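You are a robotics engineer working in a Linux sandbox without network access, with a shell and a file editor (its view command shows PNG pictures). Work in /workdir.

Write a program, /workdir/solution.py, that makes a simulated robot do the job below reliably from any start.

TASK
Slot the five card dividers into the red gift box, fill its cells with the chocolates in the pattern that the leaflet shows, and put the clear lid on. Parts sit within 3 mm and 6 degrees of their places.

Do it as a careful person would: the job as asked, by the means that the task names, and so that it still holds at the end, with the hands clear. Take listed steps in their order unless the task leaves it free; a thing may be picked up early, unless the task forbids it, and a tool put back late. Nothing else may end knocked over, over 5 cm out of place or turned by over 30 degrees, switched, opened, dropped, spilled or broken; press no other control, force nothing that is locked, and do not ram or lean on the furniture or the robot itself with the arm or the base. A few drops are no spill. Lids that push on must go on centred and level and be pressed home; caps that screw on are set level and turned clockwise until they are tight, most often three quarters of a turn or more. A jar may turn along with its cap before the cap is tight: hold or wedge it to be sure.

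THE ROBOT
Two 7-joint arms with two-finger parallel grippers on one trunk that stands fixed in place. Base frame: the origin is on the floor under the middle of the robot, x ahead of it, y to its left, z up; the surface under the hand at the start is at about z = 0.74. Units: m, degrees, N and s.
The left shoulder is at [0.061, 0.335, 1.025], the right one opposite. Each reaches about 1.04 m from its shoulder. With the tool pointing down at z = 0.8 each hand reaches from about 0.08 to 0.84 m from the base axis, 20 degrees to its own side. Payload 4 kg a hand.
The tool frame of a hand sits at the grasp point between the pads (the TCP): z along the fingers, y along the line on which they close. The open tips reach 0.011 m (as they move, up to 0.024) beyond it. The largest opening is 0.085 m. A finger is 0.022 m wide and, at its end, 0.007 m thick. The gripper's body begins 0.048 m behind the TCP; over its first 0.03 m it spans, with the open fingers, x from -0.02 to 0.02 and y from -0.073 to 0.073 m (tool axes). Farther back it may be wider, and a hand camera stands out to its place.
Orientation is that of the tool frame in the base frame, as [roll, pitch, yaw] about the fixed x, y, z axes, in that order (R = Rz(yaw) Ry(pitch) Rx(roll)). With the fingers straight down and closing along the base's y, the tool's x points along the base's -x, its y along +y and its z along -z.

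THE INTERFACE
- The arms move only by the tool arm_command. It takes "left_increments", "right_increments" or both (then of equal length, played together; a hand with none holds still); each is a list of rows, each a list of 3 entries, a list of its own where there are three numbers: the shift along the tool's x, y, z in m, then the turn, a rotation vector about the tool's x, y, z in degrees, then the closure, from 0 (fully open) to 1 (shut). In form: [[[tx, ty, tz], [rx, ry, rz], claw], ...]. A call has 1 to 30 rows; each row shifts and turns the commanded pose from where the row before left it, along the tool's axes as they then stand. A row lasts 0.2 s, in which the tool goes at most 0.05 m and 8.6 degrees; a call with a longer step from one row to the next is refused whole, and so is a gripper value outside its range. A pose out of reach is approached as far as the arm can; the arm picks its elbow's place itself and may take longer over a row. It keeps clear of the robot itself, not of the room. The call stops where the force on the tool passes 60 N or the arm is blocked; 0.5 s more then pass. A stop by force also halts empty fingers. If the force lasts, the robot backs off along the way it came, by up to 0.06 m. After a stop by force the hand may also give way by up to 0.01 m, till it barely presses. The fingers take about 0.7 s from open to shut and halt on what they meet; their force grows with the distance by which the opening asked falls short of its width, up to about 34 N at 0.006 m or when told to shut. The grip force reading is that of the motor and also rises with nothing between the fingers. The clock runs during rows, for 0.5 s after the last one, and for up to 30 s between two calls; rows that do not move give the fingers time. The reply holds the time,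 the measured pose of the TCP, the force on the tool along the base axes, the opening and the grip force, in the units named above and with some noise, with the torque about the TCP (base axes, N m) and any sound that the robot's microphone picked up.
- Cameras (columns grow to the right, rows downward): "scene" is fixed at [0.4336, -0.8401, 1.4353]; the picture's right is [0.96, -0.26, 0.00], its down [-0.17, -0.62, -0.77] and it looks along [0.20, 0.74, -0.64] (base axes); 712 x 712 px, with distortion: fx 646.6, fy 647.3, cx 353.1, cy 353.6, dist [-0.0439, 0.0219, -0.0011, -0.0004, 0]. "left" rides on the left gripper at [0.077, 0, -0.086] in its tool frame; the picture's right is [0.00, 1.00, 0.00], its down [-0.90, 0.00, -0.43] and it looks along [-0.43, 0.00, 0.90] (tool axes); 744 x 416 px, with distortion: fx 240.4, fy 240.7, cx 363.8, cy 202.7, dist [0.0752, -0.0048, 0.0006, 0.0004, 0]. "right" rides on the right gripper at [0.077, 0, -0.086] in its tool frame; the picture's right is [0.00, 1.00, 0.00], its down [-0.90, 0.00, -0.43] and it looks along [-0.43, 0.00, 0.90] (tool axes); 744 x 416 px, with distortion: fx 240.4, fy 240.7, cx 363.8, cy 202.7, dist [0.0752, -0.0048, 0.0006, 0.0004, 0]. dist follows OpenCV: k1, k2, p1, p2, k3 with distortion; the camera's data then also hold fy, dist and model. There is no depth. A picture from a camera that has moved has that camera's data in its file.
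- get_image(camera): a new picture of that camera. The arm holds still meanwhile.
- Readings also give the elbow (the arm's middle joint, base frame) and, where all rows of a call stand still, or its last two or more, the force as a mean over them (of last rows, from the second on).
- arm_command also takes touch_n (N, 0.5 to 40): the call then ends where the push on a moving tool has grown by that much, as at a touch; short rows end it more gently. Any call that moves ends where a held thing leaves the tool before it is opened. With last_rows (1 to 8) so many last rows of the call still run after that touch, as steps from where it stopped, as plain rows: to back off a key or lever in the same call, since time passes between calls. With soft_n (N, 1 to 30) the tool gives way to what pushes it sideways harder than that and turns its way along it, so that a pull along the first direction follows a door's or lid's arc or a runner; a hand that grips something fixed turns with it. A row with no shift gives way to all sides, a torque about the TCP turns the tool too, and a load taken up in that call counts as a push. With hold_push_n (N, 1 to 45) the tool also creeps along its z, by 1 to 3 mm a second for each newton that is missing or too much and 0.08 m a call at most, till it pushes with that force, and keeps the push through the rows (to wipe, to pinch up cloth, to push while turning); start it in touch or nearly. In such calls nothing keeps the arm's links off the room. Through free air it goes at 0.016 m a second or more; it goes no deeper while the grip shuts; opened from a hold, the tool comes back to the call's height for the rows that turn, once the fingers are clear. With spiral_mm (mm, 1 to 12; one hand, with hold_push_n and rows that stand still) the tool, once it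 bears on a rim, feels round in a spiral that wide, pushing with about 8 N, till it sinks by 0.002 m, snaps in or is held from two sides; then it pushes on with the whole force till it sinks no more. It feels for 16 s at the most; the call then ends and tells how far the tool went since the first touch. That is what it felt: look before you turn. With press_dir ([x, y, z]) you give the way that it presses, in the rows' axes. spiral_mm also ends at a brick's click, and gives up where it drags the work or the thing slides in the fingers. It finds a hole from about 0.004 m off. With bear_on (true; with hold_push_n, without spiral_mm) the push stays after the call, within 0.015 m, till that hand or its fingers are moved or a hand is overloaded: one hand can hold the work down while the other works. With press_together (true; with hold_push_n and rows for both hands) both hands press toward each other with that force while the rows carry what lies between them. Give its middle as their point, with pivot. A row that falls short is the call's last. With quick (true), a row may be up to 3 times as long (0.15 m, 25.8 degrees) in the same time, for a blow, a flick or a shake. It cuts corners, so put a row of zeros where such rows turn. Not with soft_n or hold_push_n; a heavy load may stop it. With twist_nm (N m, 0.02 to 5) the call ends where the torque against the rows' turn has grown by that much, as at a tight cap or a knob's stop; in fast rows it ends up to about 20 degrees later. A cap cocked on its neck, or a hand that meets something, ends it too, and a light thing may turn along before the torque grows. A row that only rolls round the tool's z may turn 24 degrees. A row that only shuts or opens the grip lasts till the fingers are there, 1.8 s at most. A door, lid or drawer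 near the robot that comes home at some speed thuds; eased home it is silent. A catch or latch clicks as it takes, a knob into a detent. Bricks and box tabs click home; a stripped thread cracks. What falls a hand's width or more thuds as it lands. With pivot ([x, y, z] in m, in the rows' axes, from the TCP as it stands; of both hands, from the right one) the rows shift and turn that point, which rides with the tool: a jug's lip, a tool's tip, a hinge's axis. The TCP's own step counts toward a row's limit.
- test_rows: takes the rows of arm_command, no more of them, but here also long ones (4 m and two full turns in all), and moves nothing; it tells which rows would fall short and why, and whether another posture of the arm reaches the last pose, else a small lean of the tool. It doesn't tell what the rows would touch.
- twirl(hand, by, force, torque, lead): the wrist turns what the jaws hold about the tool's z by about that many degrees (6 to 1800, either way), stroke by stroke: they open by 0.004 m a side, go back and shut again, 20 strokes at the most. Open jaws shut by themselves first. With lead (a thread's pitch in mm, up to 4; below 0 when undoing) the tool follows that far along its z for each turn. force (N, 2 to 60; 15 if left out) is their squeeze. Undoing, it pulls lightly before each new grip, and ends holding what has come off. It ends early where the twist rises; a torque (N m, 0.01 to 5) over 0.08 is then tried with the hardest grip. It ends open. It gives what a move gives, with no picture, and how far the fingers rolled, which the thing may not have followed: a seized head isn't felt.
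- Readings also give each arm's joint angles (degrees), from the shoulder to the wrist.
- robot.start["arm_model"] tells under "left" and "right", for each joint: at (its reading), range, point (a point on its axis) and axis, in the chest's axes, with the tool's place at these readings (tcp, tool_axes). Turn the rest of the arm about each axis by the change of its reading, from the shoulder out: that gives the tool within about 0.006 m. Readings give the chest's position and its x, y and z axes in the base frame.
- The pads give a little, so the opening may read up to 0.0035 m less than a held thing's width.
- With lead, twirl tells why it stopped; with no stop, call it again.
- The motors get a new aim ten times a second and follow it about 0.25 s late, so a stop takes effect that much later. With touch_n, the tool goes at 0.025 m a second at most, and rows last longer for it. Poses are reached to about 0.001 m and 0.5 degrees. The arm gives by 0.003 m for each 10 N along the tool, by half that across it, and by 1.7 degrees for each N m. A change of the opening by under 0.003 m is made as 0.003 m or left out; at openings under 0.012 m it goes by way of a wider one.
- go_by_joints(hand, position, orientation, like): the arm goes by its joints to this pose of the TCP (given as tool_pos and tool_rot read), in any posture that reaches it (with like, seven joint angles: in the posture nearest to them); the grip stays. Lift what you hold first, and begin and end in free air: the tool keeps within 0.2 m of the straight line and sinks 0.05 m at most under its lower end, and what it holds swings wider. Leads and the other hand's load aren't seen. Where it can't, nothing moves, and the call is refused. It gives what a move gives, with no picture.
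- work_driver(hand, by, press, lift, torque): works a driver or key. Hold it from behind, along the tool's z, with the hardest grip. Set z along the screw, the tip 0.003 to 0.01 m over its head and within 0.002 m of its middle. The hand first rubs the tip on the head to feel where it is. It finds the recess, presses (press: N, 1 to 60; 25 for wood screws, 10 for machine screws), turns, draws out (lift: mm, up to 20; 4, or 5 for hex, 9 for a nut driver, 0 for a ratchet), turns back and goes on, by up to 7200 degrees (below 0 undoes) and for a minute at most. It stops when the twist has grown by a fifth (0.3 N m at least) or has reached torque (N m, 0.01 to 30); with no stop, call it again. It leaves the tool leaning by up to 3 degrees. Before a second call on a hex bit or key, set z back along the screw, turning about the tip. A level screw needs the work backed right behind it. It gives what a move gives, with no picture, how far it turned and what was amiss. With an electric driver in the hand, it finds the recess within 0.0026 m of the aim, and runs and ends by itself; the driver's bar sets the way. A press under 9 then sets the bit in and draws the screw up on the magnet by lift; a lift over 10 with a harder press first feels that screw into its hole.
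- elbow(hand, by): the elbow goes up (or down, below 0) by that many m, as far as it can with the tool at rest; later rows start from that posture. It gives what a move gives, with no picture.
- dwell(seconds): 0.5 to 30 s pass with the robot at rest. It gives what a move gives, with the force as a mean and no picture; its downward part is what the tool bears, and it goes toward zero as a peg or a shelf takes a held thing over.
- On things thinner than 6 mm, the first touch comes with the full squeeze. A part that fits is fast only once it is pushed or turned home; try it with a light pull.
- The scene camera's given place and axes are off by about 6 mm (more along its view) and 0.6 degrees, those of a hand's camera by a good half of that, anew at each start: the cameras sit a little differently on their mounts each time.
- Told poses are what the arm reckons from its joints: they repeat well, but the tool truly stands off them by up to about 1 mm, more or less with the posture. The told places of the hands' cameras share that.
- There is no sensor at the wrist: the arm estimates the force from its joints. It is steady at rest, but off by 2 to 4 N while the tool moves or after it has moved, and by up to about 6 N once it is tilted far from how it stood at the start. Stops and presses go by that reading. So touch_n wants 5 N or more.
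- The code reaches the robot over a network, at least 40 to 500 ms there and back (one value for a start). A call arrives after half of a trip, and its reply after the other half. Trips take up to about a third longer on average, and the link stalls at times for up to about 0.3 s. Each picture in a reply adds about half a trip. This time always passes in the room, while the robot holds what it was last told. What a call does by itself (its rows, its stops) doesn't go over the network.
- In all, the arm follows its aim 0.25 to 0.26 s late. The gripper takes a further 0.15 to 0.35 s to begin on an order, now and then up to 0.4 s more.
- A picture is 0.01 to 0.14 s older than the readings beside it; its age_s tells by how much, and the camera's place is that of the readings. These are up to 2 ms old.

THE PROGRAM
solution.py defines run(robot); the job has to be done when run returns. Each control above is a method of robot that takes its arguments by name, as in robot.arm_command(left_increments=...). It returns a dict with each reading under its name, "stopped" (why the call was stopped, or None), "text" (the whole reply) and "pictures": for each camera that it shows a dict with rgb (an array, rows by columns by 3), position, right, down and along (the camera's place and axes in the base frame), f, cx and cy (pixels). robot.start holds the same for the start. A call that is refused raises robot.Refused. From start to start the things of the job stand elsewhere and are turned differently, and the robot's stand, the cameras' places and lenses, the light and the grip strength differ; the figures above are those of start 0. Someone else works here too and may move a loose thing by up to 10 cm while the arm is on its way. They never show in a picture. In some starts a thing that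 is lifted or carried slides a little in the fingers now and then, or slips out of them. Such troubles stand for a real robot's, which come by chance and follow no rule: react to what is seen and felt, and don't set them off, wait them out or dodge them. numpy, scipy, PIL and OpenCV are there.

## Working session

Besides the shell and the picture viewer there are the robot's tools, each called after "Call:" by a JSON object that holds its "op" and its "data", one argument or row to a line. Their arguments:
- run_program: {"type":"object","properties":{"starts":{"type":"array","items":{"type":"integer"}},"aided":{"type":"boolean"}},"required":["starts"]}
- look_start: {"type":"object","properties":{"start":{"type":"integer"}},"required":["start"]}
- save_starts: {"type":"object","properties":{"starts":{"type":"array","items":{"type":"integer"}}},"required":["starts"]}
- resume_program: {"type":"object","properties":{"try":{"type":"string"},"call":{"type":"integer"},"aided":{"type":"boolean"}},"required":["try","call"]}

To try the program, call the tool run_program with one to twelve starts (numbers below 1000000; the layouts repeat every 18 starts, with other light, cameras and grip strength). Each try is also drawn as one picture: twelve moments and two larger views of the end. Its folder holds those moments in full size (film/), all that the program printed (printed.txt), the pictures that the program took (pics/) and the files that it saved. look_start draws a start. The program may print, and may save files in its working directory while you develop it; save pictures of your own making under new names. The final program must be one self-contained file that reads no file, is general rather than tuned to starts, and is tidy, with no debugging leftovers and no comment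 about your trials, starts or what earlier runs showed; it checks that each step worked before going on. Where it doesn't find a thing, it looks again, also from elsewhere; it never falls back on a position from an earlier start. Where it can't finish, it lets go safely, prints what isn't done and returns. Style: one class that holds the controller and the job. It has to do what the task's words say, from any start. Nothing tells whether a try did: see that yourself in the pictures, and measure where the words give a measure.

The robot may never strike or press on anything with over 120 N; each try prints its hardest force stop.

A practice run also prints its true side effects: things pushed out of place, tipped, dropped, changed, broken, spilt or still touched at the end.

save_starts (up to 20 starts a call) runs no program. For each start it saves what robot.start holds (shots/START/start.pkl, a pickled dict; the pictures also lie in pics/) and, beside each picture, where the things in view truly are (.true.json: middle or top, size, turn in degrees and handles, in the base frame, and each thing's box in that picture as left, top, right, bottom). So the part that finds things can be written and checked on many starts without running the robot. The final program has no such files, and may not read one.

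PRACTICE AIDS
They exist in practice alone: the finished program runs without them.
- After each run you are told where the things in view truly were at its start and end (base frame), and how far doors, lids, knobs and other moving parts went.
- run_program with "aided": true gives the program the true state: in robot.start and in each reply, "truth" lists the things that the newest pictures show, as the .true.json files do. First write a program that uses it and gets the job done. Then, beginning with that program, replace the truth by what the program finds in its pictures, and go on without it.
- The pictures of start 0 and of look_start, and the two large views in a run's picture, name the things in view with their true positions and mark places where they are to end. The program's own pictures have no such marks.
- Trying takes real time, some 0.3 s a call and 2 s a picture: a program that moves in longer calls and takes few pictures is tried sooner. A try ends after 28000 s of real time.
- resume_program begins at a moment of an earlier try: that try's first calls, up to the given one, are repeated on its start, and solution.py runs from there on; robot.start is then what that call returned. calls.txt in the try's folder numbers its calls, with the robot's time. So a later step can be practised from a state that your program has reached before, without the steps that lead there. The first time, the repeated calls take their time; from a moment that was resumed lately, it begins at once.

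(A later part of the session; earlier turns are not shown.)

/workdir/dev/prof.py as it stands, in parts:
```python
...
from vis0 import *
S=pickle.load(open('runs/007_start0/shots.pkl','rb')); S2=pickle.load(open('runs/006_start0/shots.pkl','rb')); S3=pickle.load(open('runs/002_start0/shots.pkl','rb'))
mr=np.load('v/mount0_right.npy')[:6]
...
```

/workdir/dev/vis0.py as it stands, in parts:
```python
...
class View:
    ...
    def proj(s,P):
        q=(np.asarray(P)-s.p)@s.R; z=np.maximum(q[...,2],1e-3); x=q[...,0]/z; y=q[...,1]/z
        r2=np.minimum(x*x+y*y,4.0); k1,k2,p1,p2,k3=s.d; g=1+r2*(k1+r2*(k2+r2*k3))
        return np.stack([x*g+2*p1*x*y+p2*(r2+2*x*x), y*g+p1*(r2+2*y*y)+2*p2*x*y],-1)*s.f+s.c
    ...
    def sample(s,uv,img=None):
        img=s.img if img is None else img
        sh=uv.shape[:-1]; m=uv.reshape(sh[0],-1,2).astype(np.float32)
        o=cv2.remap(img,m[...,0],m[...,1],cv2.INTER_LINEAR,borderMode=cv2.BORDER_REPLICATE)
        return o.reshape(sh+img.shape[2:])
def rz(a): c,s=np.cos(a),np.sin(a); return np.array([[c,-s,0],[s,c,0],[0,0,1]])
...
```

Call:
{"op": "run_program", "data": {
  "starts": [2,4,6,8,11,12,13,17],
  "aided": true
}}

```text
start 2: the program ran to its end; ended at 68 s after 50 calls; force stops 0; side effects: none; picture: runs/009_start2/film.png
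truly, at the start (base frame, m): red gift box middle [0.643, 0.061, 0.751], turned 1.0 degrees; long card divider middle [0.681, 0.295, 0.756], turned -69.0 degrees; long card divider middle [0.621, 0.272, 0.756], turned -69.0 degrees; short card divider middle [0.562, 0.249, 0.756], turned -69.0 degrees; short card divider middle [0.592, 0.261, 0.756], turned -69.0 degrees; short card divider middle [0.651, 0.284, 0.756], turned -69.0 degrees; dark chocolate middle [0.491, 0.06, 0.752], turned 150.0 degrees; dark chocolate middle [0.502, -0.178, 0.752], turned 83.0 degrees; dark chocolate middle [0.678, -0.257, 0.764], turned -107.0 degrees; dark chocolate middle [0.506, 0.013, 0.752], turned -95.0 degrees; raspberry chocolate middle [0.548, -0.328, 0.751], turned -180.0 degrees; raspberry chocolate middle [0.645, -0.311, 0.763], turned -64.0 degrees; raspberry chocolate middle [0.658, -0.066, 0.753], turned -2.0 degrees; raspberry chocolate middle [0.789, -0.272, 0.751], turned -175.0 degrees; white truffle middle [0.724, -0.079, 0.752], turned 44.0 degrees; white truffle middle [0.781, -0.05, 0.752], turned 42.0 degrees
truly, at the end (base frame, m): red gift box middle [0.643, 0.061, 0.751], turned 1.0 degrees; long card divider middle [0.681, 0.295, 0.756], turned -69.0 degrees; long card divider middle [0.621, 0.272, 0.756], turned -69.0 degrees; short card divider middle [0.562, 0.249, 0.756], turned -69.0 degrees; short card divider middle [0.592, 0.261, 0.756], turned -69.0 degrees; short card divider middle [0.651, 0.284, 0.756], turned -69.0 degrees; dark chocolate middle [0.491, 0.06, 0.752], turned 150.0 degrees; dark chocolate middle [0.502, -0.178, 0.752], turned 83.0 degrees; dark chocolate middle [0.678, -0.257, 0.764], turned -107.0 degrees; dark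 chocolate middle [0.506, 0.013, 0.752], turned -95.0 degrees; raspberry chocolate middle [0.548, -0.328, 0.751], turned -180.0 degrees; raspberry chocolate middle [0.645, -0.311, 0.763], turned -64.0 degrees; raspberry chocolate middle [0.658, -0.066, 0.753], turned -2.0 degrees; raspberry chocolate middle [0.789, -0.272, 0.751], turned -175.0 degrees; white truffle middle [0.724, -0.079, 0.752], turned 44.0 degrees; white truffle middle [0.781, -0.05, 0.752], turned 42.0 degrees

start 4: the program ran to its end; ended at 64 s after 50 calls; force stops 0; side effects: none; picture: runs/009_start4/film.png
truly, at the start (base frame, m): red gift box middle [0.584, 0.142, 0.751], turned -89.0 degrees; long card divider middle [0.656, 0.358, 0.756], turned -74.0 degrees; long card divider middle [0.595, 0.34, 0.756], turned -74.0 degrees; short card divider middle [0.533, 0.323, 0.756], turned -74.0 degrees; short card divider middle [0.564, 0.332, 0.756], turned -74.0 degrees; short card divider middle [0.625, 0.349, 0.756], turned -74.0 degrees; dark chocolate middle [0.443, -0.071, 0.752], turned 41.0 degrees; dark chocolate middle [0.583, -0.093, 0.764], turned -108.0 degrees; dark chocolate middle [0.459, 0.223, 0.752], turned -5.0 degrees; dark chocolate middle [0.449, 0.053, 0.752], turned -159.0 degrees; raspberry chocolate middle [0.456, -0.003, 0.751], turned 87.0 degrees; raspberry chocolate middle [0.637, -0.21, 0.763], turned -71.0 degrees; raspberry chocolate middle [0.508, -0.3, 0.751], turned -129.0 degrees; raspberry chocolate middle [0.539, -0.231, 0.763], turned -81.0 degrees; white truffle middle [0.737, -0.095, 0.752], turned -43.0 degrees; white truffle middle [0.508, -0.159, 0.764], turned 65.0 degrees
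truly, at the end (base frame, m): red gift box middle [0.584, 0.142, 0.751], turned -89.0 degrees; long card divider middle [0.656, 0.358, 0.756], turned -74.0 degrees; long card divider middle [0.595, 0.34, 0.756], turned -74.0 degrees; short card divider middle [0.533, 0.323, 0.756], turned -74.0 degrees; short card divider middle [0.564, 0.332, 0.756], turned -74.0 degrees; short card divider middle [0.625, 0.349, 0.756], turned -74.0 degrees; dark chocolate middle [0.443, -0.071, 0.752], turned 41.0 degrees; dark chocolate middle [0.583, -0.093, 0.764], turned -108.0 degrees; dark chocolate middle [0.459, 0.223, 0.752], turned -5.0 degrees; dark chocolate middle [0.449, 0.053, 0.752], turned -159.0 degrees; raspberry chocolate middle [0.456, -0.003, 0.751], turned 87.0 degrees; raspberry chocolate middle [0.641, -0.16, 0.763], turned -73.0 degrees; white truffle middle [0.737, -0.095, 0.752], turned -43.0 degrees; white truffle middle [0.508, -0.159, 0.764], turned 65.0 degrees; gold praline middle [0.759, -0.247, 0.752], turned -119.0 degrees; gold praline middle [0.634, 0.037, 0.753], turned -7.0 degrees

start 6: the program ran to its end; ended at 55 s after 50 calls; force stops 0; side effects: none; picture: runs/009_start6/film.png
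truly, at the start (base frame, m): red gift box middle [0.448, 0.066, 0.751], turned -178.0 degrees; long card divider middle [0.59, 0.315, 0.756], turned -120.0 degrees; long card divider middle [0.535, 0.347, 0.756], turned -120.0 degrees; short card divider middle [0.48, 0.379, 0.756], turned -120.0 degrees; short card divider middle [0.507, 0.363, 0.756], turned -120.0 degrees; short card divider middle [0.563, 0.331, 0.756], turned -120.0 degrees; dark chocolate middle [0.686, 0.187, 0.752], turned -87.0 degrees; dark chocolate middle [0.759, -0.351, 0.752], turned 132.0 degrees; dark chocolate middle [0.817, -0.174, 0.752], turned 141.0 degrees; dark chocolate middle [0.819, -0.058, 0.752], turned 78.0 degrees; raspberry chocolate middle [0.837, -0.003, 0.751], turned 91.0 degrees; raspberry chocolate middle [0.758, -0.01, 0.751], turned 159.0 degrees; raspberry chocolate middle [0.504, -0.275, 0.751], turned 91.0 degrees; raspberry chocolate middle [0.501, -0.209, 0.751], turned 6.0 degrees; white truffle middle [0.739, 0.093, 0.752], turned -13.0 degrees; white truffle middle [0.706, -0.082, 0.764], turned -141.0 degrees
truly, at the end (base frame, m): red gift box middle [0.448, 0.066, 0.751], turned -178.0 degrees; long card divider middle [0.59, 0.315, 0.756], turned -120.0 degrees; long card divider middle [0.535, 0.347, 0.756], turned -120.0 degrees; short card divider middle [0.48, 0.379, 0.756], turned -120.0 degrees; short card divider middle [0.507, 0.363, 0.756], turned -120.0 degrees; short card divider middle [0.563, 0.331, 0.756], turned -120.0 degrees; dark chocolate middle [0.686, 0.187, 0.752], turned -87.0 degrees; dark chocolate middle [0.759, -0.351, 0.752], turned 132.0 degrees; dark chocolate middle [0.817, -0.174, 0.752], turned 141.0 degrees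; dark chocolate middle [0.819, -0.058, 0.752], turned 78.0 degrees; raspberry chocolate middle [0.837, -0.003, 0.751], turned 91.0 degrees; raspberry chocolate middle [0.758, -0.01, 0.751], turned 159.0 degrees; raspberry chocolate middle [0.504, -0.275, 0.751], turned 91.0 degrees; raspberry chocolate middle [0.501, -0.209, 0.751], turned 6.0 degrees; white truffle middle [0.739, 0.093, 0.752], turned -13.0 degrees; white truffle middle [0.706, -0.082, 0.764], turned -141.0 degrees

start 8: the program ran to its end; ended at 66 s after 50 calls; force stops 0; side effects: none; picture: runs/009_start8/film.png
truly, at the start (base frame, m): red gift box middle [0.596, -0.077, 0.751], turned -86.0 degrees; long card divider middle [0.699, 0.245, 0.756], turned -66.0 degrees; long card divider middle [0.64, 0.219, 0.756], turned -66.0 degrees; short card divider middle [0.582, 0.193, 0.756], turned -66.0 degrees; short card divider middle [0.611, 0.206, 0.756], turned -66.0 degrees; short card divider middle [0.67, 0.232, 0.756], turned -66.0 degrees; dark chocolate middle [0.506, -0.391, 0.757], turned -149.0 degrees; dark chocolate middle [0.736, -0.42, 0.752], turned -72.0 degrees; dark chocolate middle [0.472, -0.124, 0.752], turned 51.0 degrees; dark chocolate middle [0.445, -0.39, 0.752], turned 104.0 degrees; raspberry chocolate middle [0.757, -0.357, 0.751], turned 10.0 degrees; raspberry chocolate middle [0.568, -0.466, 0.751], turned -83.0 degrees; raspberry chocolate middle [0.485, -0.212, 0.751], turned -159.0 degrees; raspberry chocolate middle [0.763, -0.119, 0.751], turned -141.0 degrees; white truffle middle [0.496, -0.442, 0.752], turned -64.0 degrees; white truffle middle [0.676, -0.283, 0.764], turned -37.0 degrees
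truly, at the end (base frame, m): red gift box middle [0.596, -0.077, 0.751], turned -86.0 degrees; long card divider middle [0.699, 0.245, 0.756], turned -66.0 degrees; long card divider middle [0.64, 0.219, 0.756], turned -66.0 degrees; short card divider middle [0.582, 0.193, 0.756], turned -66.0 degrees; short card divider middle [0.611, 0.206, 0.756], turned -66.0 degrees; short card divider middle [0.67, 0.232, 0.756], turned -66.0 degrees; dark chocolate middle [0.506, -0.391, 0.757], turned -149.0 degrees; dark chocolate middle [0.736, -0.42, 0.752], turned -72.0 degrees; dark chocolate middle [0.472, -0.124, 0.752], turned 51.0 degrees; dark chocolate middle [0.445, -0.39, 0.752], turned 104.0 degrees; raspberry chocolate middle [0.757, -0.357, 0.751], turned 10.0 degrees; raspberry chocolate middle [0.568, -0.466, 0.751], turned -83.0 degrees; raspberry chocolate middle [0.485, -0.212, 0.751], turned -159.0 degrees; raspberry chocolate middle [0.763, -0.119, 0.751], turned -141.0 degrees; white truffle middle [0.496, -0.442, 0.752], turned -64.0 degrees; white truffle middle [0.676, -0.283, 0.764], turned -37.0 degrees

start 11: the program ran to its end; ended at 59 s after 50 calls; force stops 0; side effects: none; picture: runs/009_start11/film.png
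truly, at the start (base frame, m): red gift box middle [0.595, 0.063, 0.751], turned 21.0 degrees; long card divider middle [0.718, 0.292, 0.756], turned -95.0 degrees; long card divider middle [0.655, 0.298, 0.756], turned -95.0 degrees; short card divider middle [0.591, 0.304, 0.756], turned -95.0 degrees; short card divider middle [0.623, 0.301, 0.756], turned -95.0 degrees; short card divider middle [0.686, 0.295, 0.756], turned -95.0 degrees; dark chocolate middle [0.491, -0.232, 0.752], turned 71.0 degrees; dark chocolate middle [0.437, 0.03, 0.752], turned -158.0 degrees; dark chocolate middle [0.615, -0.323, 0.764], turned -116.0 degrees; dark chocolate middle [0.447, -0.136, 0.752], turned -27.0 degrees; raspberry chocolate middle [0.544, -0.087, 0.756], turned 166.0 degrees; raspberry chocolate middle [0.656, -0.417, 0.751], turned 176.0 degrees; raspberry chocolate middle [0.757, -0.243, 0.751], turned -78.0 degrees; raspberry chocolate middle [0.583, -0.409, 0.751], turned -27.0 degrees; white truffle middle [0.665, -0.068, 0.752], turned -166.0 degrees; white truffle middle [0.493, -0.3, 0.752], turned -8.0 degrees
truly, at the end (base frame, m): red gift box middle [0.595, 0.063, 0.751], turned 21.0 degrees; long card divider middle [0.718, 0.292, 0.756], turned -95.0 degrees; long card divider middle [0.655, 0.298, 0.756], turned -95.0 degrees; short card divider middle [0.591, 0.304, 0.756], turned -95.0 degrees; short card divider middle [0.623, 0.301, 0.756], turned -95.0 degrees; short card divider middle [0.686, 0.295, 0.756], turned -95.0 degrees; dark chocolate middle [0.491, -0.232, 0.752], turned 71.0 degrees; dark chocolate middle [0.437, 0.03, 0.752], turned -158.0 degrees; dark chocolate middle [0.615, -0.323, 0.764], turned -116.0 degrees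; dark chocolate middle [0.447, -0.136, 0.752], turned -27.0 degrees; raspberry chocolate middle [0.544, -0.087, 0.756], turned 166.0 degrees; raspberry chocolate middle [0.656, -0.417, 0.751], turned 176.0 degrees; raspberry chocolate middle [0.757, -0.243, 0.751], turned -78.0 degrees; raspberry chocolate middle [0.583, -0.409, 0.751], turned -27.0 degrees; white truffle middle [0.665, -0.068, 0.752], turned -166.0 degrees; white truffle middle [0.493, -0.3, 0.752], turned -8.0 degrees

start 12: the program ran to its end; ended at 66 s after 50 calls; force stops 0; side effects: none; picture: runs/009_start12/film.png
truly, at the start (base frame, m): red gift box middle [0.646, 0.077, 0.751], turned -92.0 degrees; long card divider middle [0.644, 0.278, 0.756], turned -89.0 degrees; long card divider middle [0.58, 0.277, 0.756], turned -89.0 degrees; short card divider middle [0.516, 0.276, 0.756], turned -89.0 degrees; short card divider middle [0.548, 0.277, 0.756], turned -89.0 degrees; short card divider middle [0.612, 0.278, 0.756], turned -89.0 degrees; dark chocolate middle [0.775, -0.076, 0.757], turned -31.0 degrees; dark chocolate middle [0.811, -0.022, 0.752], turned -135.0 degrees; dark chocolate middle [0.668, -0.07, 0.764], turned -109.0 degrees; dark chocolate middle [0.513, 0.104, 0.752], turned -22.0 degrees; raspberry chocolate middle [0.747, -0.257, 0.763], turned -142.0 degrees; raspberry chocolate middle [0.513, -0.022, 0.751], turned -40.0 degrees; raspberry chocolate middle [0.674, -0.323, 0.751], turned -33.0 degrees; raspberry chocolate middle [0.756, -0.344, 0.751], turned -104.0 degrees; white truffle middle [0.588, -0.243, 0.764], turned -116.0 degrees; white truffle middle [0.577, -0.16, 0.764], turned 162.0 degrees
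truly, at the end (base frame, m): red gift box middle [0.646, 0.077, 0.751], turned -92.0 degrees; long card divider middle [0.644, 0.278, 0.756], turned -89.0 degrees; long card divider middle [0.58, 0.277, 0.756], turned -89.0 degrees; short card divider middle [0.516, 0.276, 0.756], turned -89.0 degrees; short card divider middle [0.548, 0.277, 0.756], turned -89.0 degrees; short card divider middle [0.612, 0.278, 0.756], turned -89.0 degrees; dark chocolate middle [0.775, -0.076, 0.757], turned -31.0 degrees; dark chocolate middle [0.811, -0.022, 0.752], turned -135.0 degrees; dark chocolate middle [0.668, -0.07, 0.764], turned -109.0 degrees; dark chocolate middle [0.513, 0.104, 0.752], turned -22.0 degrees; raspberry chocolate middle [0.747, -0.257, 0.763], turned -142.0 degrees; raspberry chocolate middle [0.513, -0.022, 0.751], turned -40.0 degrees; raspberry chocolate middle [0.674, -0.323, 0.751], turned -33.0 degrees; raspberry chocolate middle [0.756, -0.344, 0.751], turned -104.0 degrees; white truffle middle [0.588, -0.243, 0.764], turned -116.0 degrees; white truffle middle [0.577, -0.16, 0.764], turned 162.0 degrees

start 13: the program ran to its end; ended at 67 s after 50 calls; force stops 0; side effects: none; picture: runs/009_start13/film.png
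truly, at the start (base frame, m): red gift box middle [0.536, 0.089, 0.751], turned -109.0 degrees; long card divider middle [0.725, 0.319, 0.756], turned -72.0 degrees; long card divider middle [0.664, 0.3, 0.756], turned -72.0 degrees; short card divider middle [0.603, 0.281, 0.756], turned -72.0 degrees; short card divider middle [0.633, 0.29, 0.756], turned -72.0 degrees; short card divider middle [0.694, 0.31, 0.756], turned -72.0 degrees; dark chocolate middle [0.735, -0.093, 0.752], turned -72.0 degrees; dark chocolate middle [0.758, -0.195, 0.752], turned -122.0 degrees; dark chocolate middle [0.563, -0.141, 0.764], turned 79.0 degrees; dark chocolate middle [0.731, -0.249, 0.752], turned 38.0 degrees; raspberry chocolate middle [0.503, -0.212, 0.751], turned -97.0 degrees; raspberry chocolate middle [0.464, -0.067, 0.751], turned 176.0 degrees; raspberry chocolate middle [0.569, -0.06, 0.751], turned 140.0 degrees; raspberry chocolate middle [0.644, -0.293, 0.763], turned -117.0 degrees; white truffle middle [0.57, -0.382, 0.752], turned -152.0 degrees; white truffle middle [0.459, -0.283, 0.752], turned -60.0 degrees
truly, at the end (base frame, m): red gift box middle [0.536, 0.089, 0.751], turned -109.0 degrees; long card divider middle [0.725, 0.319, 0.756], turned -72.0 degrees; long card divider middle [0.664, 0.3, 0.756], turned -72.0 degrees; short card divider middle [0.603, 0.281, 0.756], turned -72.0 degrees; short card divider middle [0.633, 0.29, 0.756], turned -72.0 degrees; short card divider middle [0.694, 0.31, 0.756], turned -72.0 degrees; dark chocolate middle [0.735, -0.093, 0.752], turned -72.0 degrees; dark chocolate middle [0.758, -0.195, 0.752], turned -122.0 degrees; dark chocolate middle [0.563, -0.141, 0.764], turned 79.0 degrees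; dark chocolate middle [0.731, -0.249, 0.752], turned 38.0 degrees; raspberry chocolate middle [0.503, -0.212, 0.751], turned -97.0 degrees; raspberry chocolate middle [0.464, -0.067, 0.751], turned 176.0 degrees; raspberry chocolate middle [0.569, -0.06, 0.751], turned 140.0 degrees; raspberry chocolate middle [0.644, -0.293, 0.763], turned -117.0 degrees; white truffle middle [0.57, -0.382, 0.752], turned -152.0 degrees; white truffle middle [0.459, -0.283, 0.752], turned -60.0 degrees

start 17: the program ran to its end; ended at 61 s after 50 calls; force stops 0; side effects: none; picture: runs/009_start17/film.png
truly, at the start (base frame, m): red gift box middle [0.539, 0.114, 0.751], turned 91.0 degrees; long card divider middle [0.63, 0.398, 0.756], turned -70.0 degrees; long card divider middle [0.57, 0.376, 0.756], turned -70.0 degrees; short card divider middle [0.509, 0.354, 0.756], turned -70.0 degrees; short card divider middle [0.54, 0.365, 0.756], turned -70.0 degrees; short card divider middle [0.6, 0.387, 0.756], turned -70.0 degrees; dark chocolate middle [0.475, -0.032, 0.752], turned 177.0 degrees; dark chocolate middle [0.7, -0.345, 0.752], turned -71.0 degrees; dark chocolate middle [0.56, -0.19, 0.764], turned 115.0 degrees; dark chocolate middle [0.603, -0.085, 0.764], turned 113.0 degrees; raspberry chocolate middle [0.692, -0.02, 0.751], turned -6.0 degrees; raspberry chocolate middle [0.724, -0.16, 0.756], turned -51.0 degrees; raspberry chocolate middle [0.454, -0.159, 0.751], turned 80.0 degrees; raspberry chocolate middle [0.556, -0.072, 0.763], turned 92.0 degrees; white truffle middle [0.488, -0.224, 0.752], turned -126.0 degrees; white truffle middle [0.498, -0.102, 0.752], turned -43.0 degrees
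truly, at the end (base frame, m): red gift box middle [0.539, 0.114, 0.751], turned 91.0 degrees; long card divider middle [0.63, 0.398, 0.756], turned -70.0 degrees; long card divider middle [0.57, 0.376, 0.756], turned -70.0 degrees; short card divider middle [0.509, 0.354, 0.756], turned -70.0 degrees; short card divider middle [0.54, 0.365, 0.756], turned -70.0 degrees; short card divider middle [0.6, 0.387, 0.756], turned -70.0 degrees; dark chocolate middle [0.475, -0.032, 0.752], turned 177.0 degrees; dark chocolate middle [0.7, -0.345, 0.752], turned -71.0 degrees; dark chocolate middle [0.56, -0.19, 0.764], turned 115.0 degrees; dark chocolate middle [0.603, -0.085, 0.764], turned 113.0 degrees; raspberry chocolate middle [0.692, -0.02, 0.751], turned -6.0 degrees; raspberry chocolate middle [0.724, -0.16, 0.756], turned -51.0 degrees; raspberry chocolate middle [0.556, -0.072, 0.763], turned 92.0 degrees; white truffle middle [0.488, -0.224, 0.752], turned -126.0 degrees; gold praline middle [0.605, -0.318, 0.752], turned 54.0 degrees; gold praline middle [0.739, -0.057, 0.752], turned 155.0 degrees
```

```bash
cd /workdir && cat > dev/data.py <<'E'
import pickle,glob,cv2,numpy as np
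def runs(pats=('008','009')):
    out={}
    for p in pats:
        for d in glob.glob(f'/workdir/runs/{p}_start*'): out[int(d.split('start')[-1])]=d
    return dict(sorted(out.items()))
def load(d): return pickle.load(open(d+'/shots.pkl','rb'))
def grid(ims,cols,out,labels=None,sc=1,bgr=False):
    o=[]
    for i,im in enumerate(ims):
        im=np.clip(im,0,255).astype(np.uint8)
        if im.ndim==2: im=np.dstack([im]*3)
        im=np.ascontiguousarray(im if bgr else im[...,::-1])
        if sc!=1: im=cv2.resize(im,None,fx=sc,fy=sc,interpolation=cv2.INTER_AREA if sc<1 else cv2.INTER_CUBIC)
        if labels: cv2.putText(im,str(labels[i]),(3,13),0,0.45,(0,255,0),1)
        o.append(im)
    H=max(i.shape[0] for i in o);W=max(i.shape[1] for i in o)
    o=[cv2.copyMakeBorder(i,0,H-i.shape[0],0,W-i.shape[1],0) for i in o]
    while len(o)%cols: o.append(o[0]*0)
    cv2.imwrite(out,np.vstack([np.hstack(o[k:k+cols]) for k in range(0,len(o),cols)]),[1,90])
E
python3 - <<'E'
import sys; sys.path.insert(0,'/workdir/dev')
from data import *
ims=[];lab=[]
for k,d in runs().items():
    S=load(d)
    if k==0: print([(i,s['tag']) for i,s in enumerate(S)])
    ims.append(S[9]['rgb']); lab.append(k)
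    print(k,S[0]['f'],S[0]['cx'],S[0]['dist'][:2],S[9]['f'],S[9]['cx'],S[9]['rgb'].shape)
    if k in (0,1,2,4): ims.append(S[11]['rgb']); lab.append(k)
grid(ims,3,'/workdir/v/a.jpg',lab,0.7)
E
```

```text
[(0, 'survey'), (1, 'survey'), (2, 'box'), (3, 'box'), (4, 'box'), (5, 'lid'), (6, 'lid'), (7, 'rack'), (8, 'divider'), (9, 'survey'), (10, 'survey'), (11, 'leaflet'), (12, 'chocs'), (13, 'chocs'), (14, 'chocs'), (15, 'chocs'), (16, 'chocs'), (17, 'chocs'), (18, 'chocs'), (19, 'chocs'), (20, 'chocs'), (21, 'box'), (22, 'box'), (23, 'box')]
0 240.4 363.8 [ 0.0752 -0.0048] 240.4 363.8 (416, 744, 3)
1 240.4 363.8 [ 0.0752 -0.0048] 240.4 363.8 (416, 744, 3)
2 240.4 363.8 [ 0.0752 -0.0048] 240.4 363.8 (416, 744, 3)
4 240.4 363.8 [ 0.0752 -0.0048] 240.4 363.8 (416, 744, 3)
6 240.4 363.8 [ 0.0752 -0.0048] 240.4 363.8 (416, 744, 3)
8 240.4 363.8 [ 0.0752 -0.0048] 240.4 363.8 (416, 744, 3)
11 240.4 363.8 [ 0.0752 -0.0048] 240.4 363.8 (416, 744, 3)
12 240.4 363.8 [ 0.0752 -0.0048] 240.4 363.8 (416, 744, 3)
13 240.4 363.8 [ 0.0752 -0.0048] 240.4 363.8 (416, 744, 3)
14 240.4 363.8 [ 0.0752 -0.0048] 240.4 363.8 (416, 744, 3)
17 240.4 363.8 [ 0.0752 -0.0048] 240.4 363.8 (416, 744, 3)
```

View /workdir/v/a.jpg

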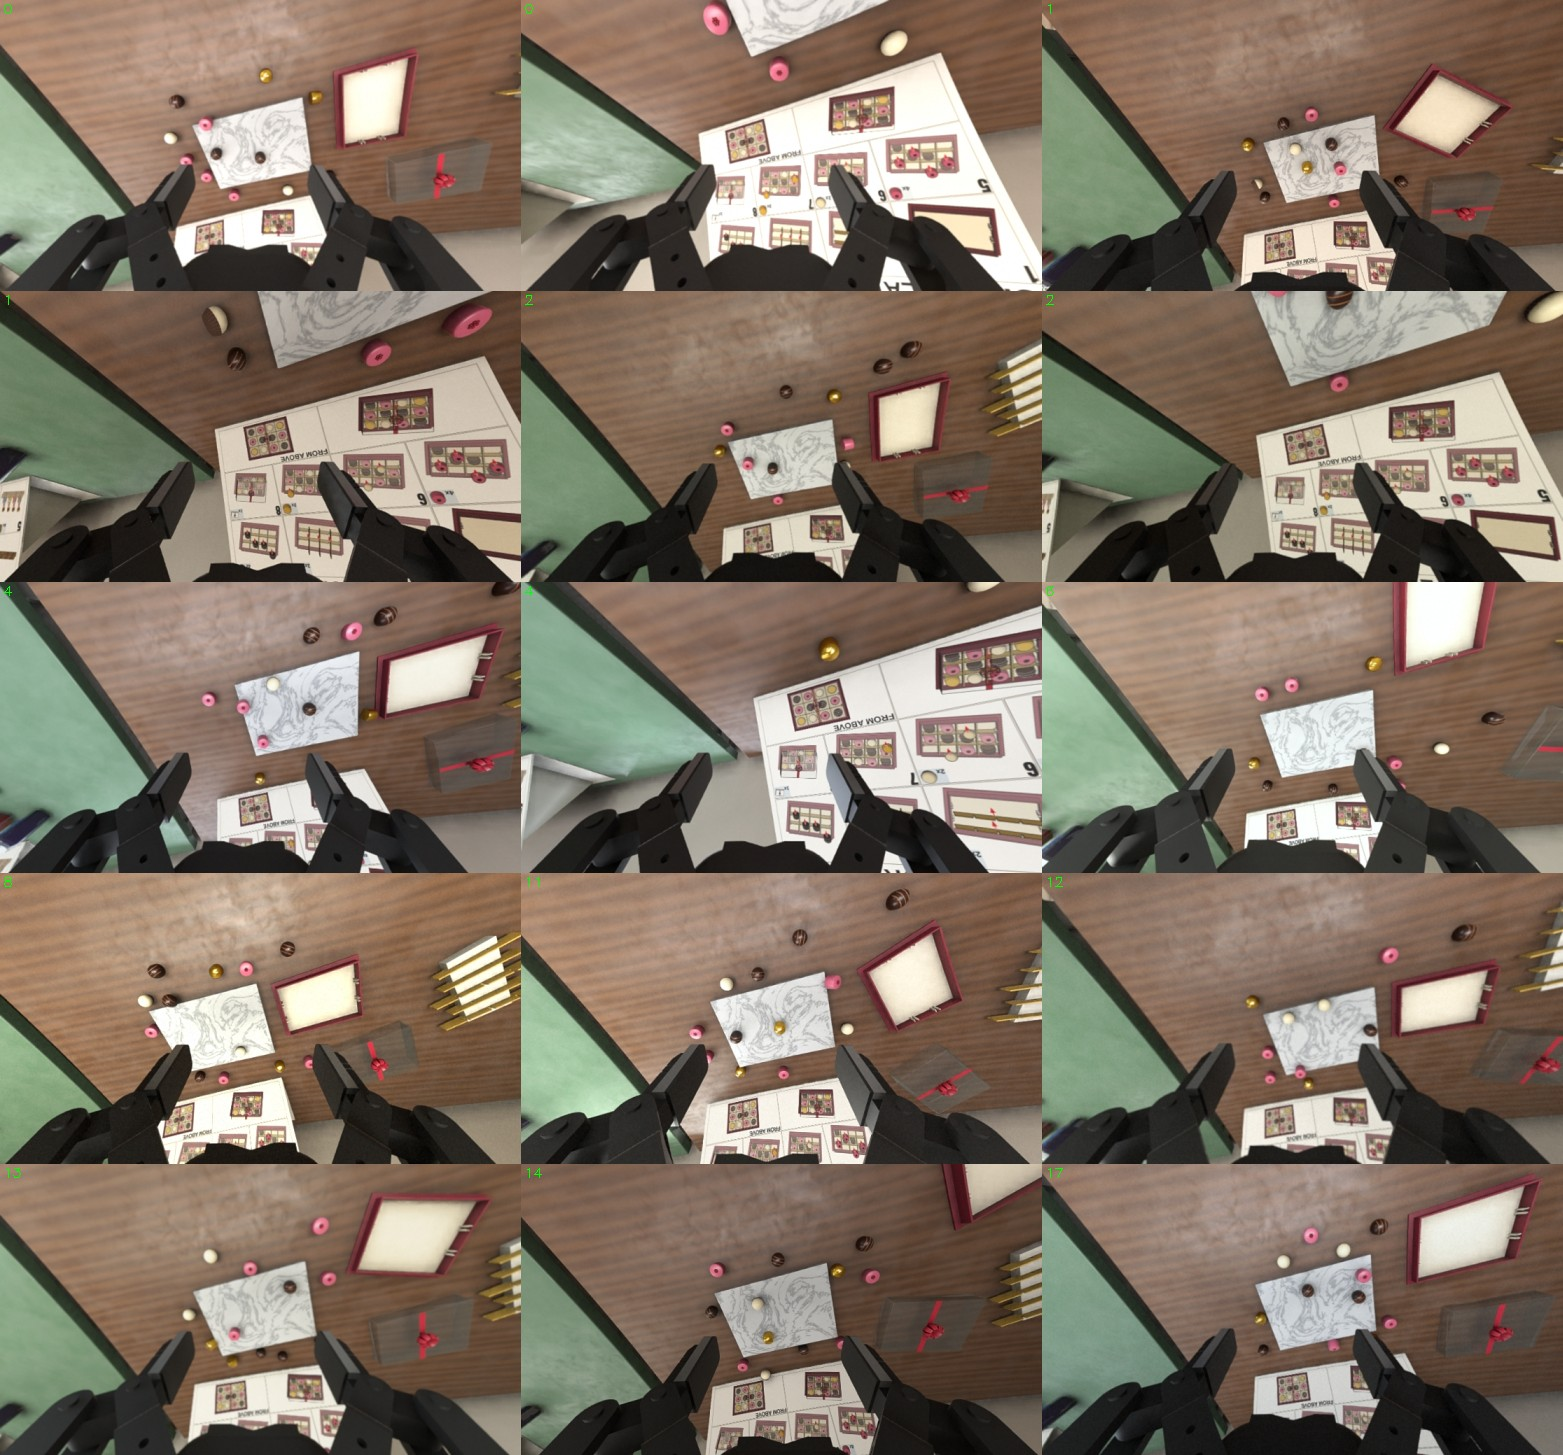

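```bash
cd /workdir && cat > dev/t1.py <<'E'
import sys; sys.path.insert(0,'/workdir/dev')
from data import *
from vis0 import View
def norm(rgb):
    f=rgb.astype(np.float32); r,g,b=f[::3,::3].reshape(-1,3).T
    m=(r>1.12*g)&(r<1.8*g)&(g>1.03*b)&(g<1.7*b)&(g>35)
    med=np.median(f[::3,::3].reshape(-1,3)[m],0); return f*(np.array([130,92,70])/med),med
ims=[];lab=[]
for k,d in runs().items():
    S=load(d); V=[View(s) for s in S[12:21]]
    N=[norm(s['rgb']) for s in S[12:21]]
    print(k,[tuple(int(x) for x in norm(S[i]['rgb'])[1]) for i in (0,2,3,7,9,11,13,16,19,22)])
    T={}
    for s in S[12:21]:
        for t in s['truth']:
            if any(x in t['name'] for x in('choc','truf','pral')): T[(t['name'],tuple(np.round(t['centre'],2)))]=t
    row=[]
    for t in sorted(T.values(),key=lambda t:t['name']):
        best=None
        for v,n in zip(V,N):
            q=v.proj(np.array(t['centre'])); dd=np.linalg.norm(v.p-t['centre'])
            if 40<q[0]<700 and 30<q[1]<215 and (best is None or dd<best[0]): best=(dd,q,n[0],v)
        if best is None: continue
        dd,q,im,v=best; z=((t['centre']-v.p)@v.R)[2]; h=0.03/z*240; s=60/h
        row.append(cv2.warpAffine(im*0.8,np.array([[s,0,60-s*q[0]],[0,s,60-s*q[1]]]),(120,120),flags=cv2.INTER_CUBIC)); lab.append('%d %d'%(k,t['tilt']))
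    while len(row)<13: row.append(row[0]*0); lab.append('')
    ims+=row[:13]
grid(ims,13,'/workdir/v/a.jpg',lab)
E
python3 dev/t1.py
```

```text
0 [(117, 91, 75), (96, 74, 60), (108, 85, 70), (96, 75, 61), (155, 121, 101), (128, 94, 76), (112, 83, 65), (111, 83, 67), (164, 130, 110), (127, 99, 85)]
1 [(107, 85, 69), (91, 71, 56), (114, 90, 74), (94, 74, 59), (126, 95, 77), (103, 77, 61), (108, 79, 62), (119, 90, 71), (126, 94, 75), (108, 80, 66)]
2 [(128, 101, 80), (97, 75, 57), (112, 86, 68), (108, 84, 64), (123, 96, 77), (113, 87, 68), (110, 82, 62), (115, 90, 71), (129, 101, 81), (104, 82, 66)]
4 [(131, 99, 83), (89, 67, 53), (134, 100, 83), (128, 96, 77), (140, 114, 101), (129, 103, 89), (131, 103, 86), (139, 111, 95), (150, 121, 105), (107, 84, 74)]
6 [(148, 113, 90), (139, 106, 83), (183, 140, 111), (164, 126, 99), (141, 115, 98), (133, 105, 85), (129, 100, 81), (125, 100, 82), (161, 133, 113), (138, 107, 88)]
8 [(108, 84, 66), (92, 71, 54), (118, 90, 70), (107, 82, 63), (156, 120, 94), (117, 88, 67), (100, 78, 61), (104, 79, 60), (133, 103, 79), (114, 88, 70)]
11 [(136, 103, 84), (98, 75, 60), (144, 111, 92), (144, 111, 88), (144, 116, 99), (121, 98, 82), (118, 90, 72), (94, 72, 60), (136, 107, 90), (103, 82, 71)]
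12 [(124, 95, 76), (91, 68, 52), (120, 90, 71), (113, 87, 68), (131, 104, 88), (110, 84, 67), (104, 79, 63), (122, 97, 80), (118, 93, 77), (98, 77, 65)]
13 [(126, 97, 72), (102, 78, 57), (129, 102, 77), (113, 87, 64), (134, 106, 85), (124, 95, 74), (109, 83, 63), (108, 82, 64), (136, 106, 86), (111, 89, 75)]
14 [(101, 77, 62), (107, 81, 65), (121, 92, 74), (88, 66, 53), (110, 87, 75), (98, 78, 66), (90, 67, 54), (87, 65, 53), (98, 78, 66), (85, 65, 52)]
17 [(140, 109, 91), (104, 80, 66), (115, 89, 75), (106, 81, 66), (128, 104, 92), (113, 90, 77), (105, 85, 74), (100, 80, 69), (122, 100, 89), (107, 85, 74)]
```

View /workdir/v/a.jpg

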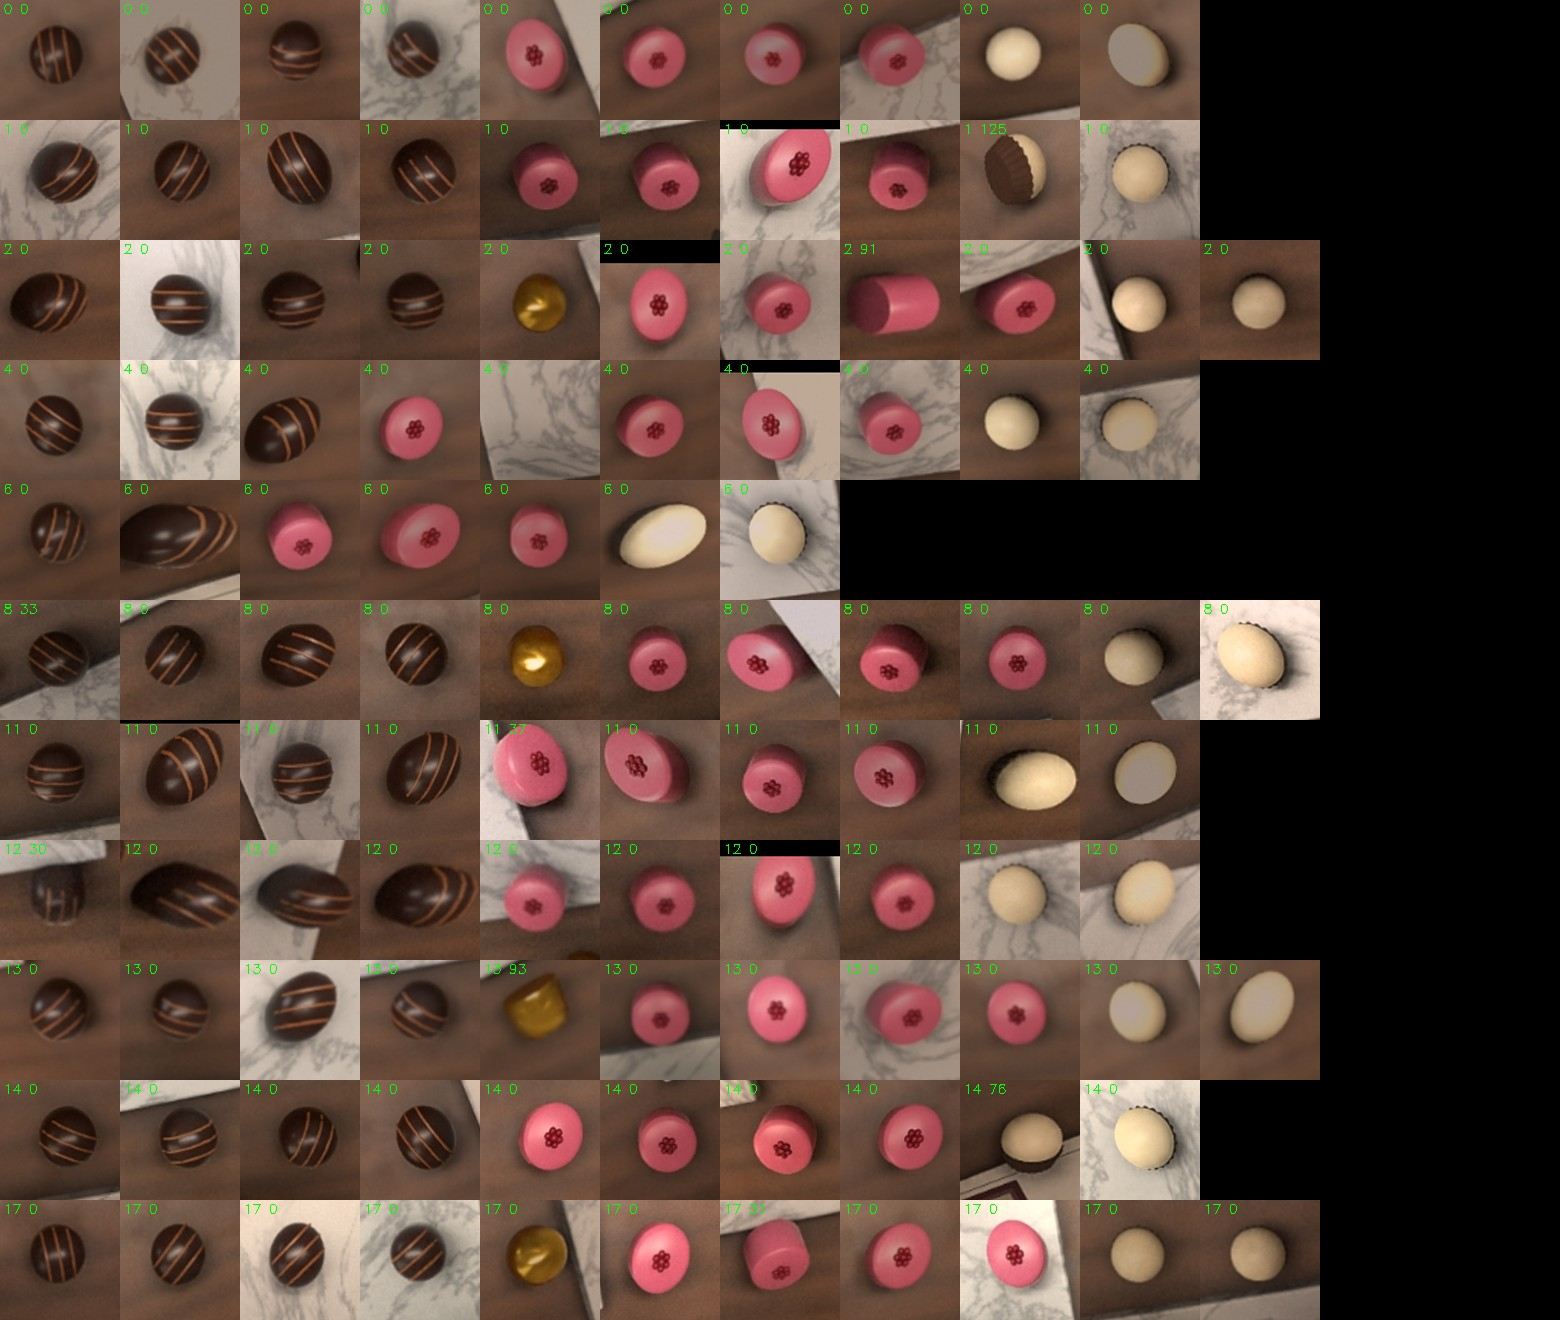

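```bash
cd /workdir && cat > dev/t2.py <<'E'
import sys; sys.path.insert(0,'/workdir/dev')
from data import *
from vis0 import View,rz
rng=np.random.default_rng(0)
C={}
def add(n,k,v,P,lev):
    q=v.proj(P); ok=(q[:,0]>5)&(q[:,0]<738)&(q[:,1]>5)&(q[:,1]<225)
    if ok.any(): c=v.sample(q[ok][:,None])[:,0]; C.setdefault(n,[]).append(np.c_[c,np.full(len(c),lev),np.full(len(c),k)])
for k,d in runs().items():
    for s in load(d):
        v=View(s); r,g,b=v.img[:230:3,::3].reshape(-1,3).T; m=(r>1.12*g)&(r<1.8*g)&(g>1.03*b)&(g<1.7*b)&(g>35); lev=np.median(g[m])
        if s['tag'] in('chocs','box'):
            i=rng.choice(np.where(m)[0],100); C.setdefault('table',[]).append(np.c_[r[i],g[i],b[i],np.full(100,lev),np.full(100,k)])
        if s['tag']=='chocs' and 0.6<s['aim'][0][0]<0.7 and -0.3<s['aim'][0][1]<-0.1 and k!=8:
            m=(g>1.5*lev)&(r<1.15*b); i=rng.choice(np.where(m)[0],300); C.setdefault('marble',[]).append(np.c_[r[i],g[i],b[i],np.full(300,lev),np.full(300,k)])
        for t in s['truth']:
            c=np.array(t['centre']); n=t['name'].split()[0]
            if np.linalg.norm(c-v.p)>0.25 or t['tilt']>5: continue
            if n in('dark','raspberry','white','gold'):
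                u=rng.normal(size=(40,3)); u*=0.008/np.linalg.norm(u,axis=1)[:,None]; add(n,k,v,c+u+[0,0,0.001],lev)
            if n=='red' and s['tag']=='box':
                R=rz(np.radians(t['yaw'])); add('floor',k,v,np.c_[rng.uniform(-.05,.05,40),rng.uniform(-.04,.04,40),np.full(40,-0.007)]@R.T+c,lev)
                add('red',k,v,np.c_[rng.uniform(-.07,.07,80),rng.choice([-.0625,.0625],80),np.full(80,0.006)]@R.T+c,lev)
im=np.full((900,1500,3),255,np.uint8)
col=dict(table=(60,100,140),marble=(200,120,0),dark=(0,0,0),raspberry=(200,100,255),white=(0,200,0),gold=(0,180,255),floor=(150,150,150),red=(0,0,200))
for n,c in C.items():
    c=np.vstack(c); x=np.log((c[:,0]+3)/(c[:,1]+3)); y=np.log((c[:,2]+3)/(c[:,1]+3)); l=c[:,1]/c[:,3]
    print('%10s'%n,len(c),'rg',np.round(np.percentile(x,[2,20,50,80,98]),2),'bg',np.round(np.percentile(y,[2,20,50,80,98]),2),'l',np.round(np.percentile(l,[2,20,50,80,98]),2))
    if n in('marble','white','table'): print('      ',[(int(k),round(float(np.median(x[c[:,4]==k])),2),round(float(np.median(y[c[:,4]==k])),2)) for k in np.unique(c[:,4])])
    for i in rng.choice(len(c),2500):
        cv2.circle(im,(int(100+x[i]*550),int(200-y[i]*500)),1,col[n],-1); cv2.circle(im,(int(900+x[i]*500),int(880-l[i]*230)),1,col[n],-1)
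cv2.imwrite('v/a.png',im)
E
python3 dev/t2.py
```

```text
     table 16500 rg [0.13 0.19 0.24 0.28 0.34] bg [-0.32 -0.24 -0.19 -0.14 -0.07] l [0.6  0.86 1.   1.15 1.41]
       [(0, 0.25, -0.18), (1, 0.26, -0.21), (2, 0.23, -0.22), (4, 0.23, -0.15), (6, 0.21, -0.18), (8, 0.24, -0.24), (11, 0.24, -0.18), (12, 0.23, -0.17), (13, 0.24, -0.22), (14, 0.25, -0.18), (17, 0.21, -0.14)]
     floor 2640 rg [-0.01  0.01  0.04  0.06  0.09] bg [-0.18 -0.15 -0.11 -0.08  0.  ] l [1.76 2.14 2.38 2.64 3.  ]
       red 4284 rg [0.1  0.32 0.52 0.64 0.77] bg [-0.17 -0.09 -0.    0.07  0.12] l [0.41 0.6  0.78 1.01 1.42]
 raspberry 3434 rg [0.31 0.52 0.66 0.78 1.31] bg [0.05 0.12 0.16 0.2  0.29] l [0.3  0.65 1.07 1.37 1.91]
      dark 3476 rg [0.06 0.23 0.35 0.44 0.58] bg [-0.45 -0.31 -0.2  -0.1  -0.  ] l [0.2  0.36 0.52 0.87 1.55]
     white 1748 rg [-0.    0.01  0.06  0.08  0.13] bg [-0.26 -0.22 -0.18 -0.12  0.  ] l [1.14 1.77 2.14 2.52 2.97]
       [(0, 0.06, -0.18), (1, 0.1, -0.21), (2, 0.07, -0.23), (4, 0.05, -0.14), (6, 0.0, -0.15), (8, 0.06, -0.23), (11, 0.07, -0.18), (12, 0.04, -0.17), (13, 0.04, -0.18), (14, 0.07, -0.19), (17, 0.02, -0.12)]
    marble 3000 rg [-0.04 -0.02  0.    0.02  0.04] bg [-0.06 -0.04 -0.01  0.01  0.03] l [1.59 1.88 2.17 2.51 2.96]
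       [(0, 0.02, -0.02), (1, 0.04, -0.05), (2, 0.0, -0.05), (4, -0.01, 0.02), (6, -0.03, -0.0), (11, 0.0, -0.0), (12, -0.01, -0.01), (13, 0.0, -0.04), (14, 0.01, -0.02), (17, -0.02, 0.02)]
      gold 240 rg [0.   0.21 0.3  0.35 0.55] bg [-2.08 -1.53 -1.36 -1.03 -0.12] l [0.54 0.79 1.04 1.55 2.83]
```

View /workdir/v/a.png

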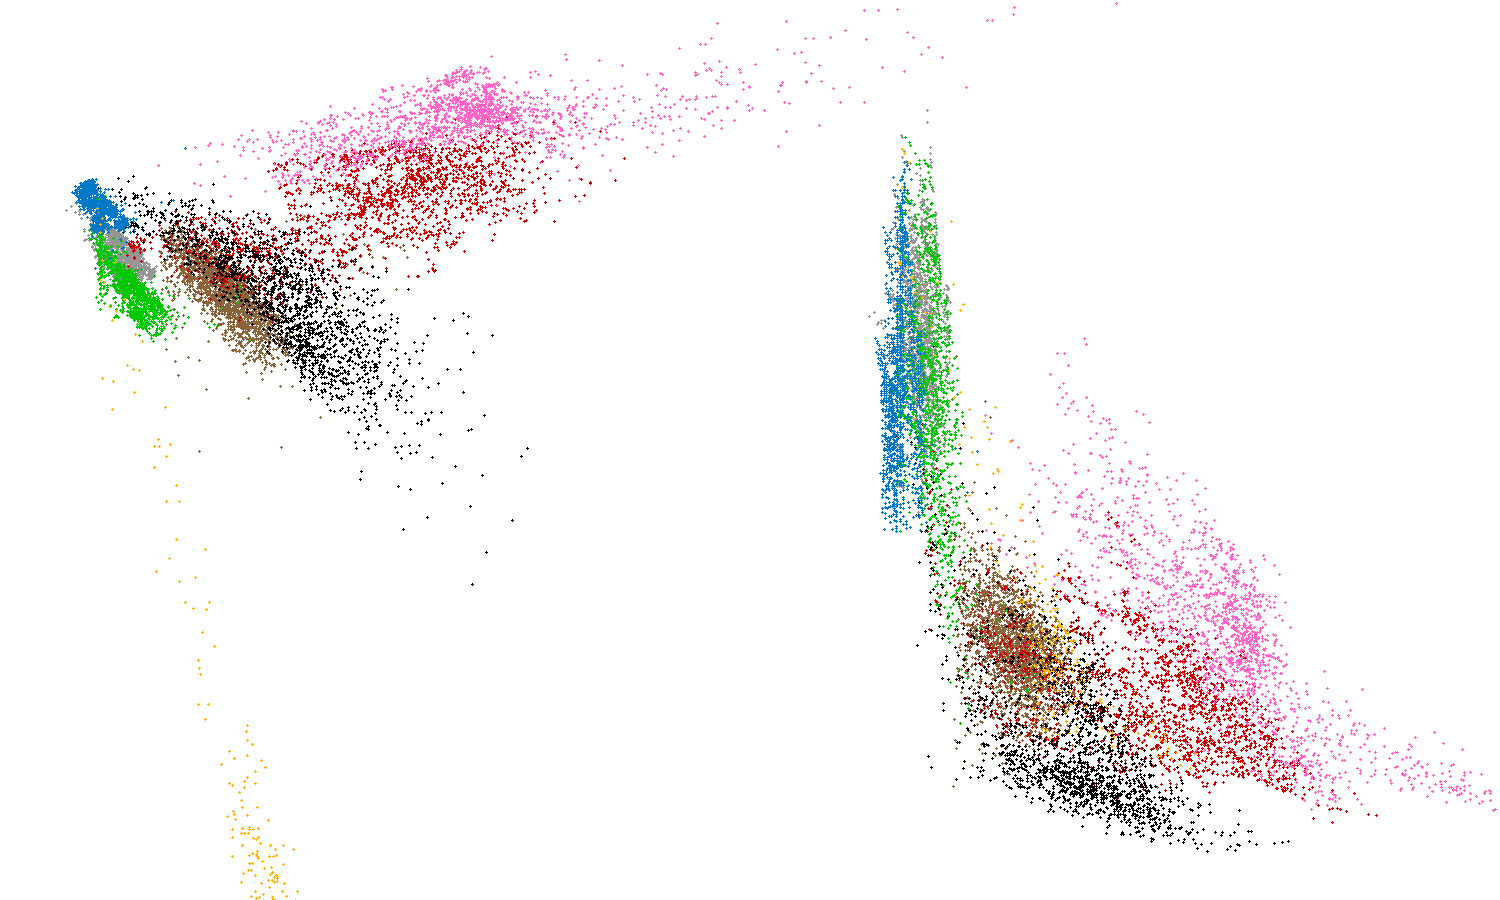

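```bash
cd /workdir && python3 - <<'E'
import sys; sys.path.insert(0,'/workdir/dev')
from data import *
S=load('runs/006_start0')
ims=[S[i]['rgb'][20:330,200:540] for i in (10,16,19,17,20,4)]
grid(ims,3,'/workdir/v/a.jpg',None,1.5)
E
```

```text
(no output)
```

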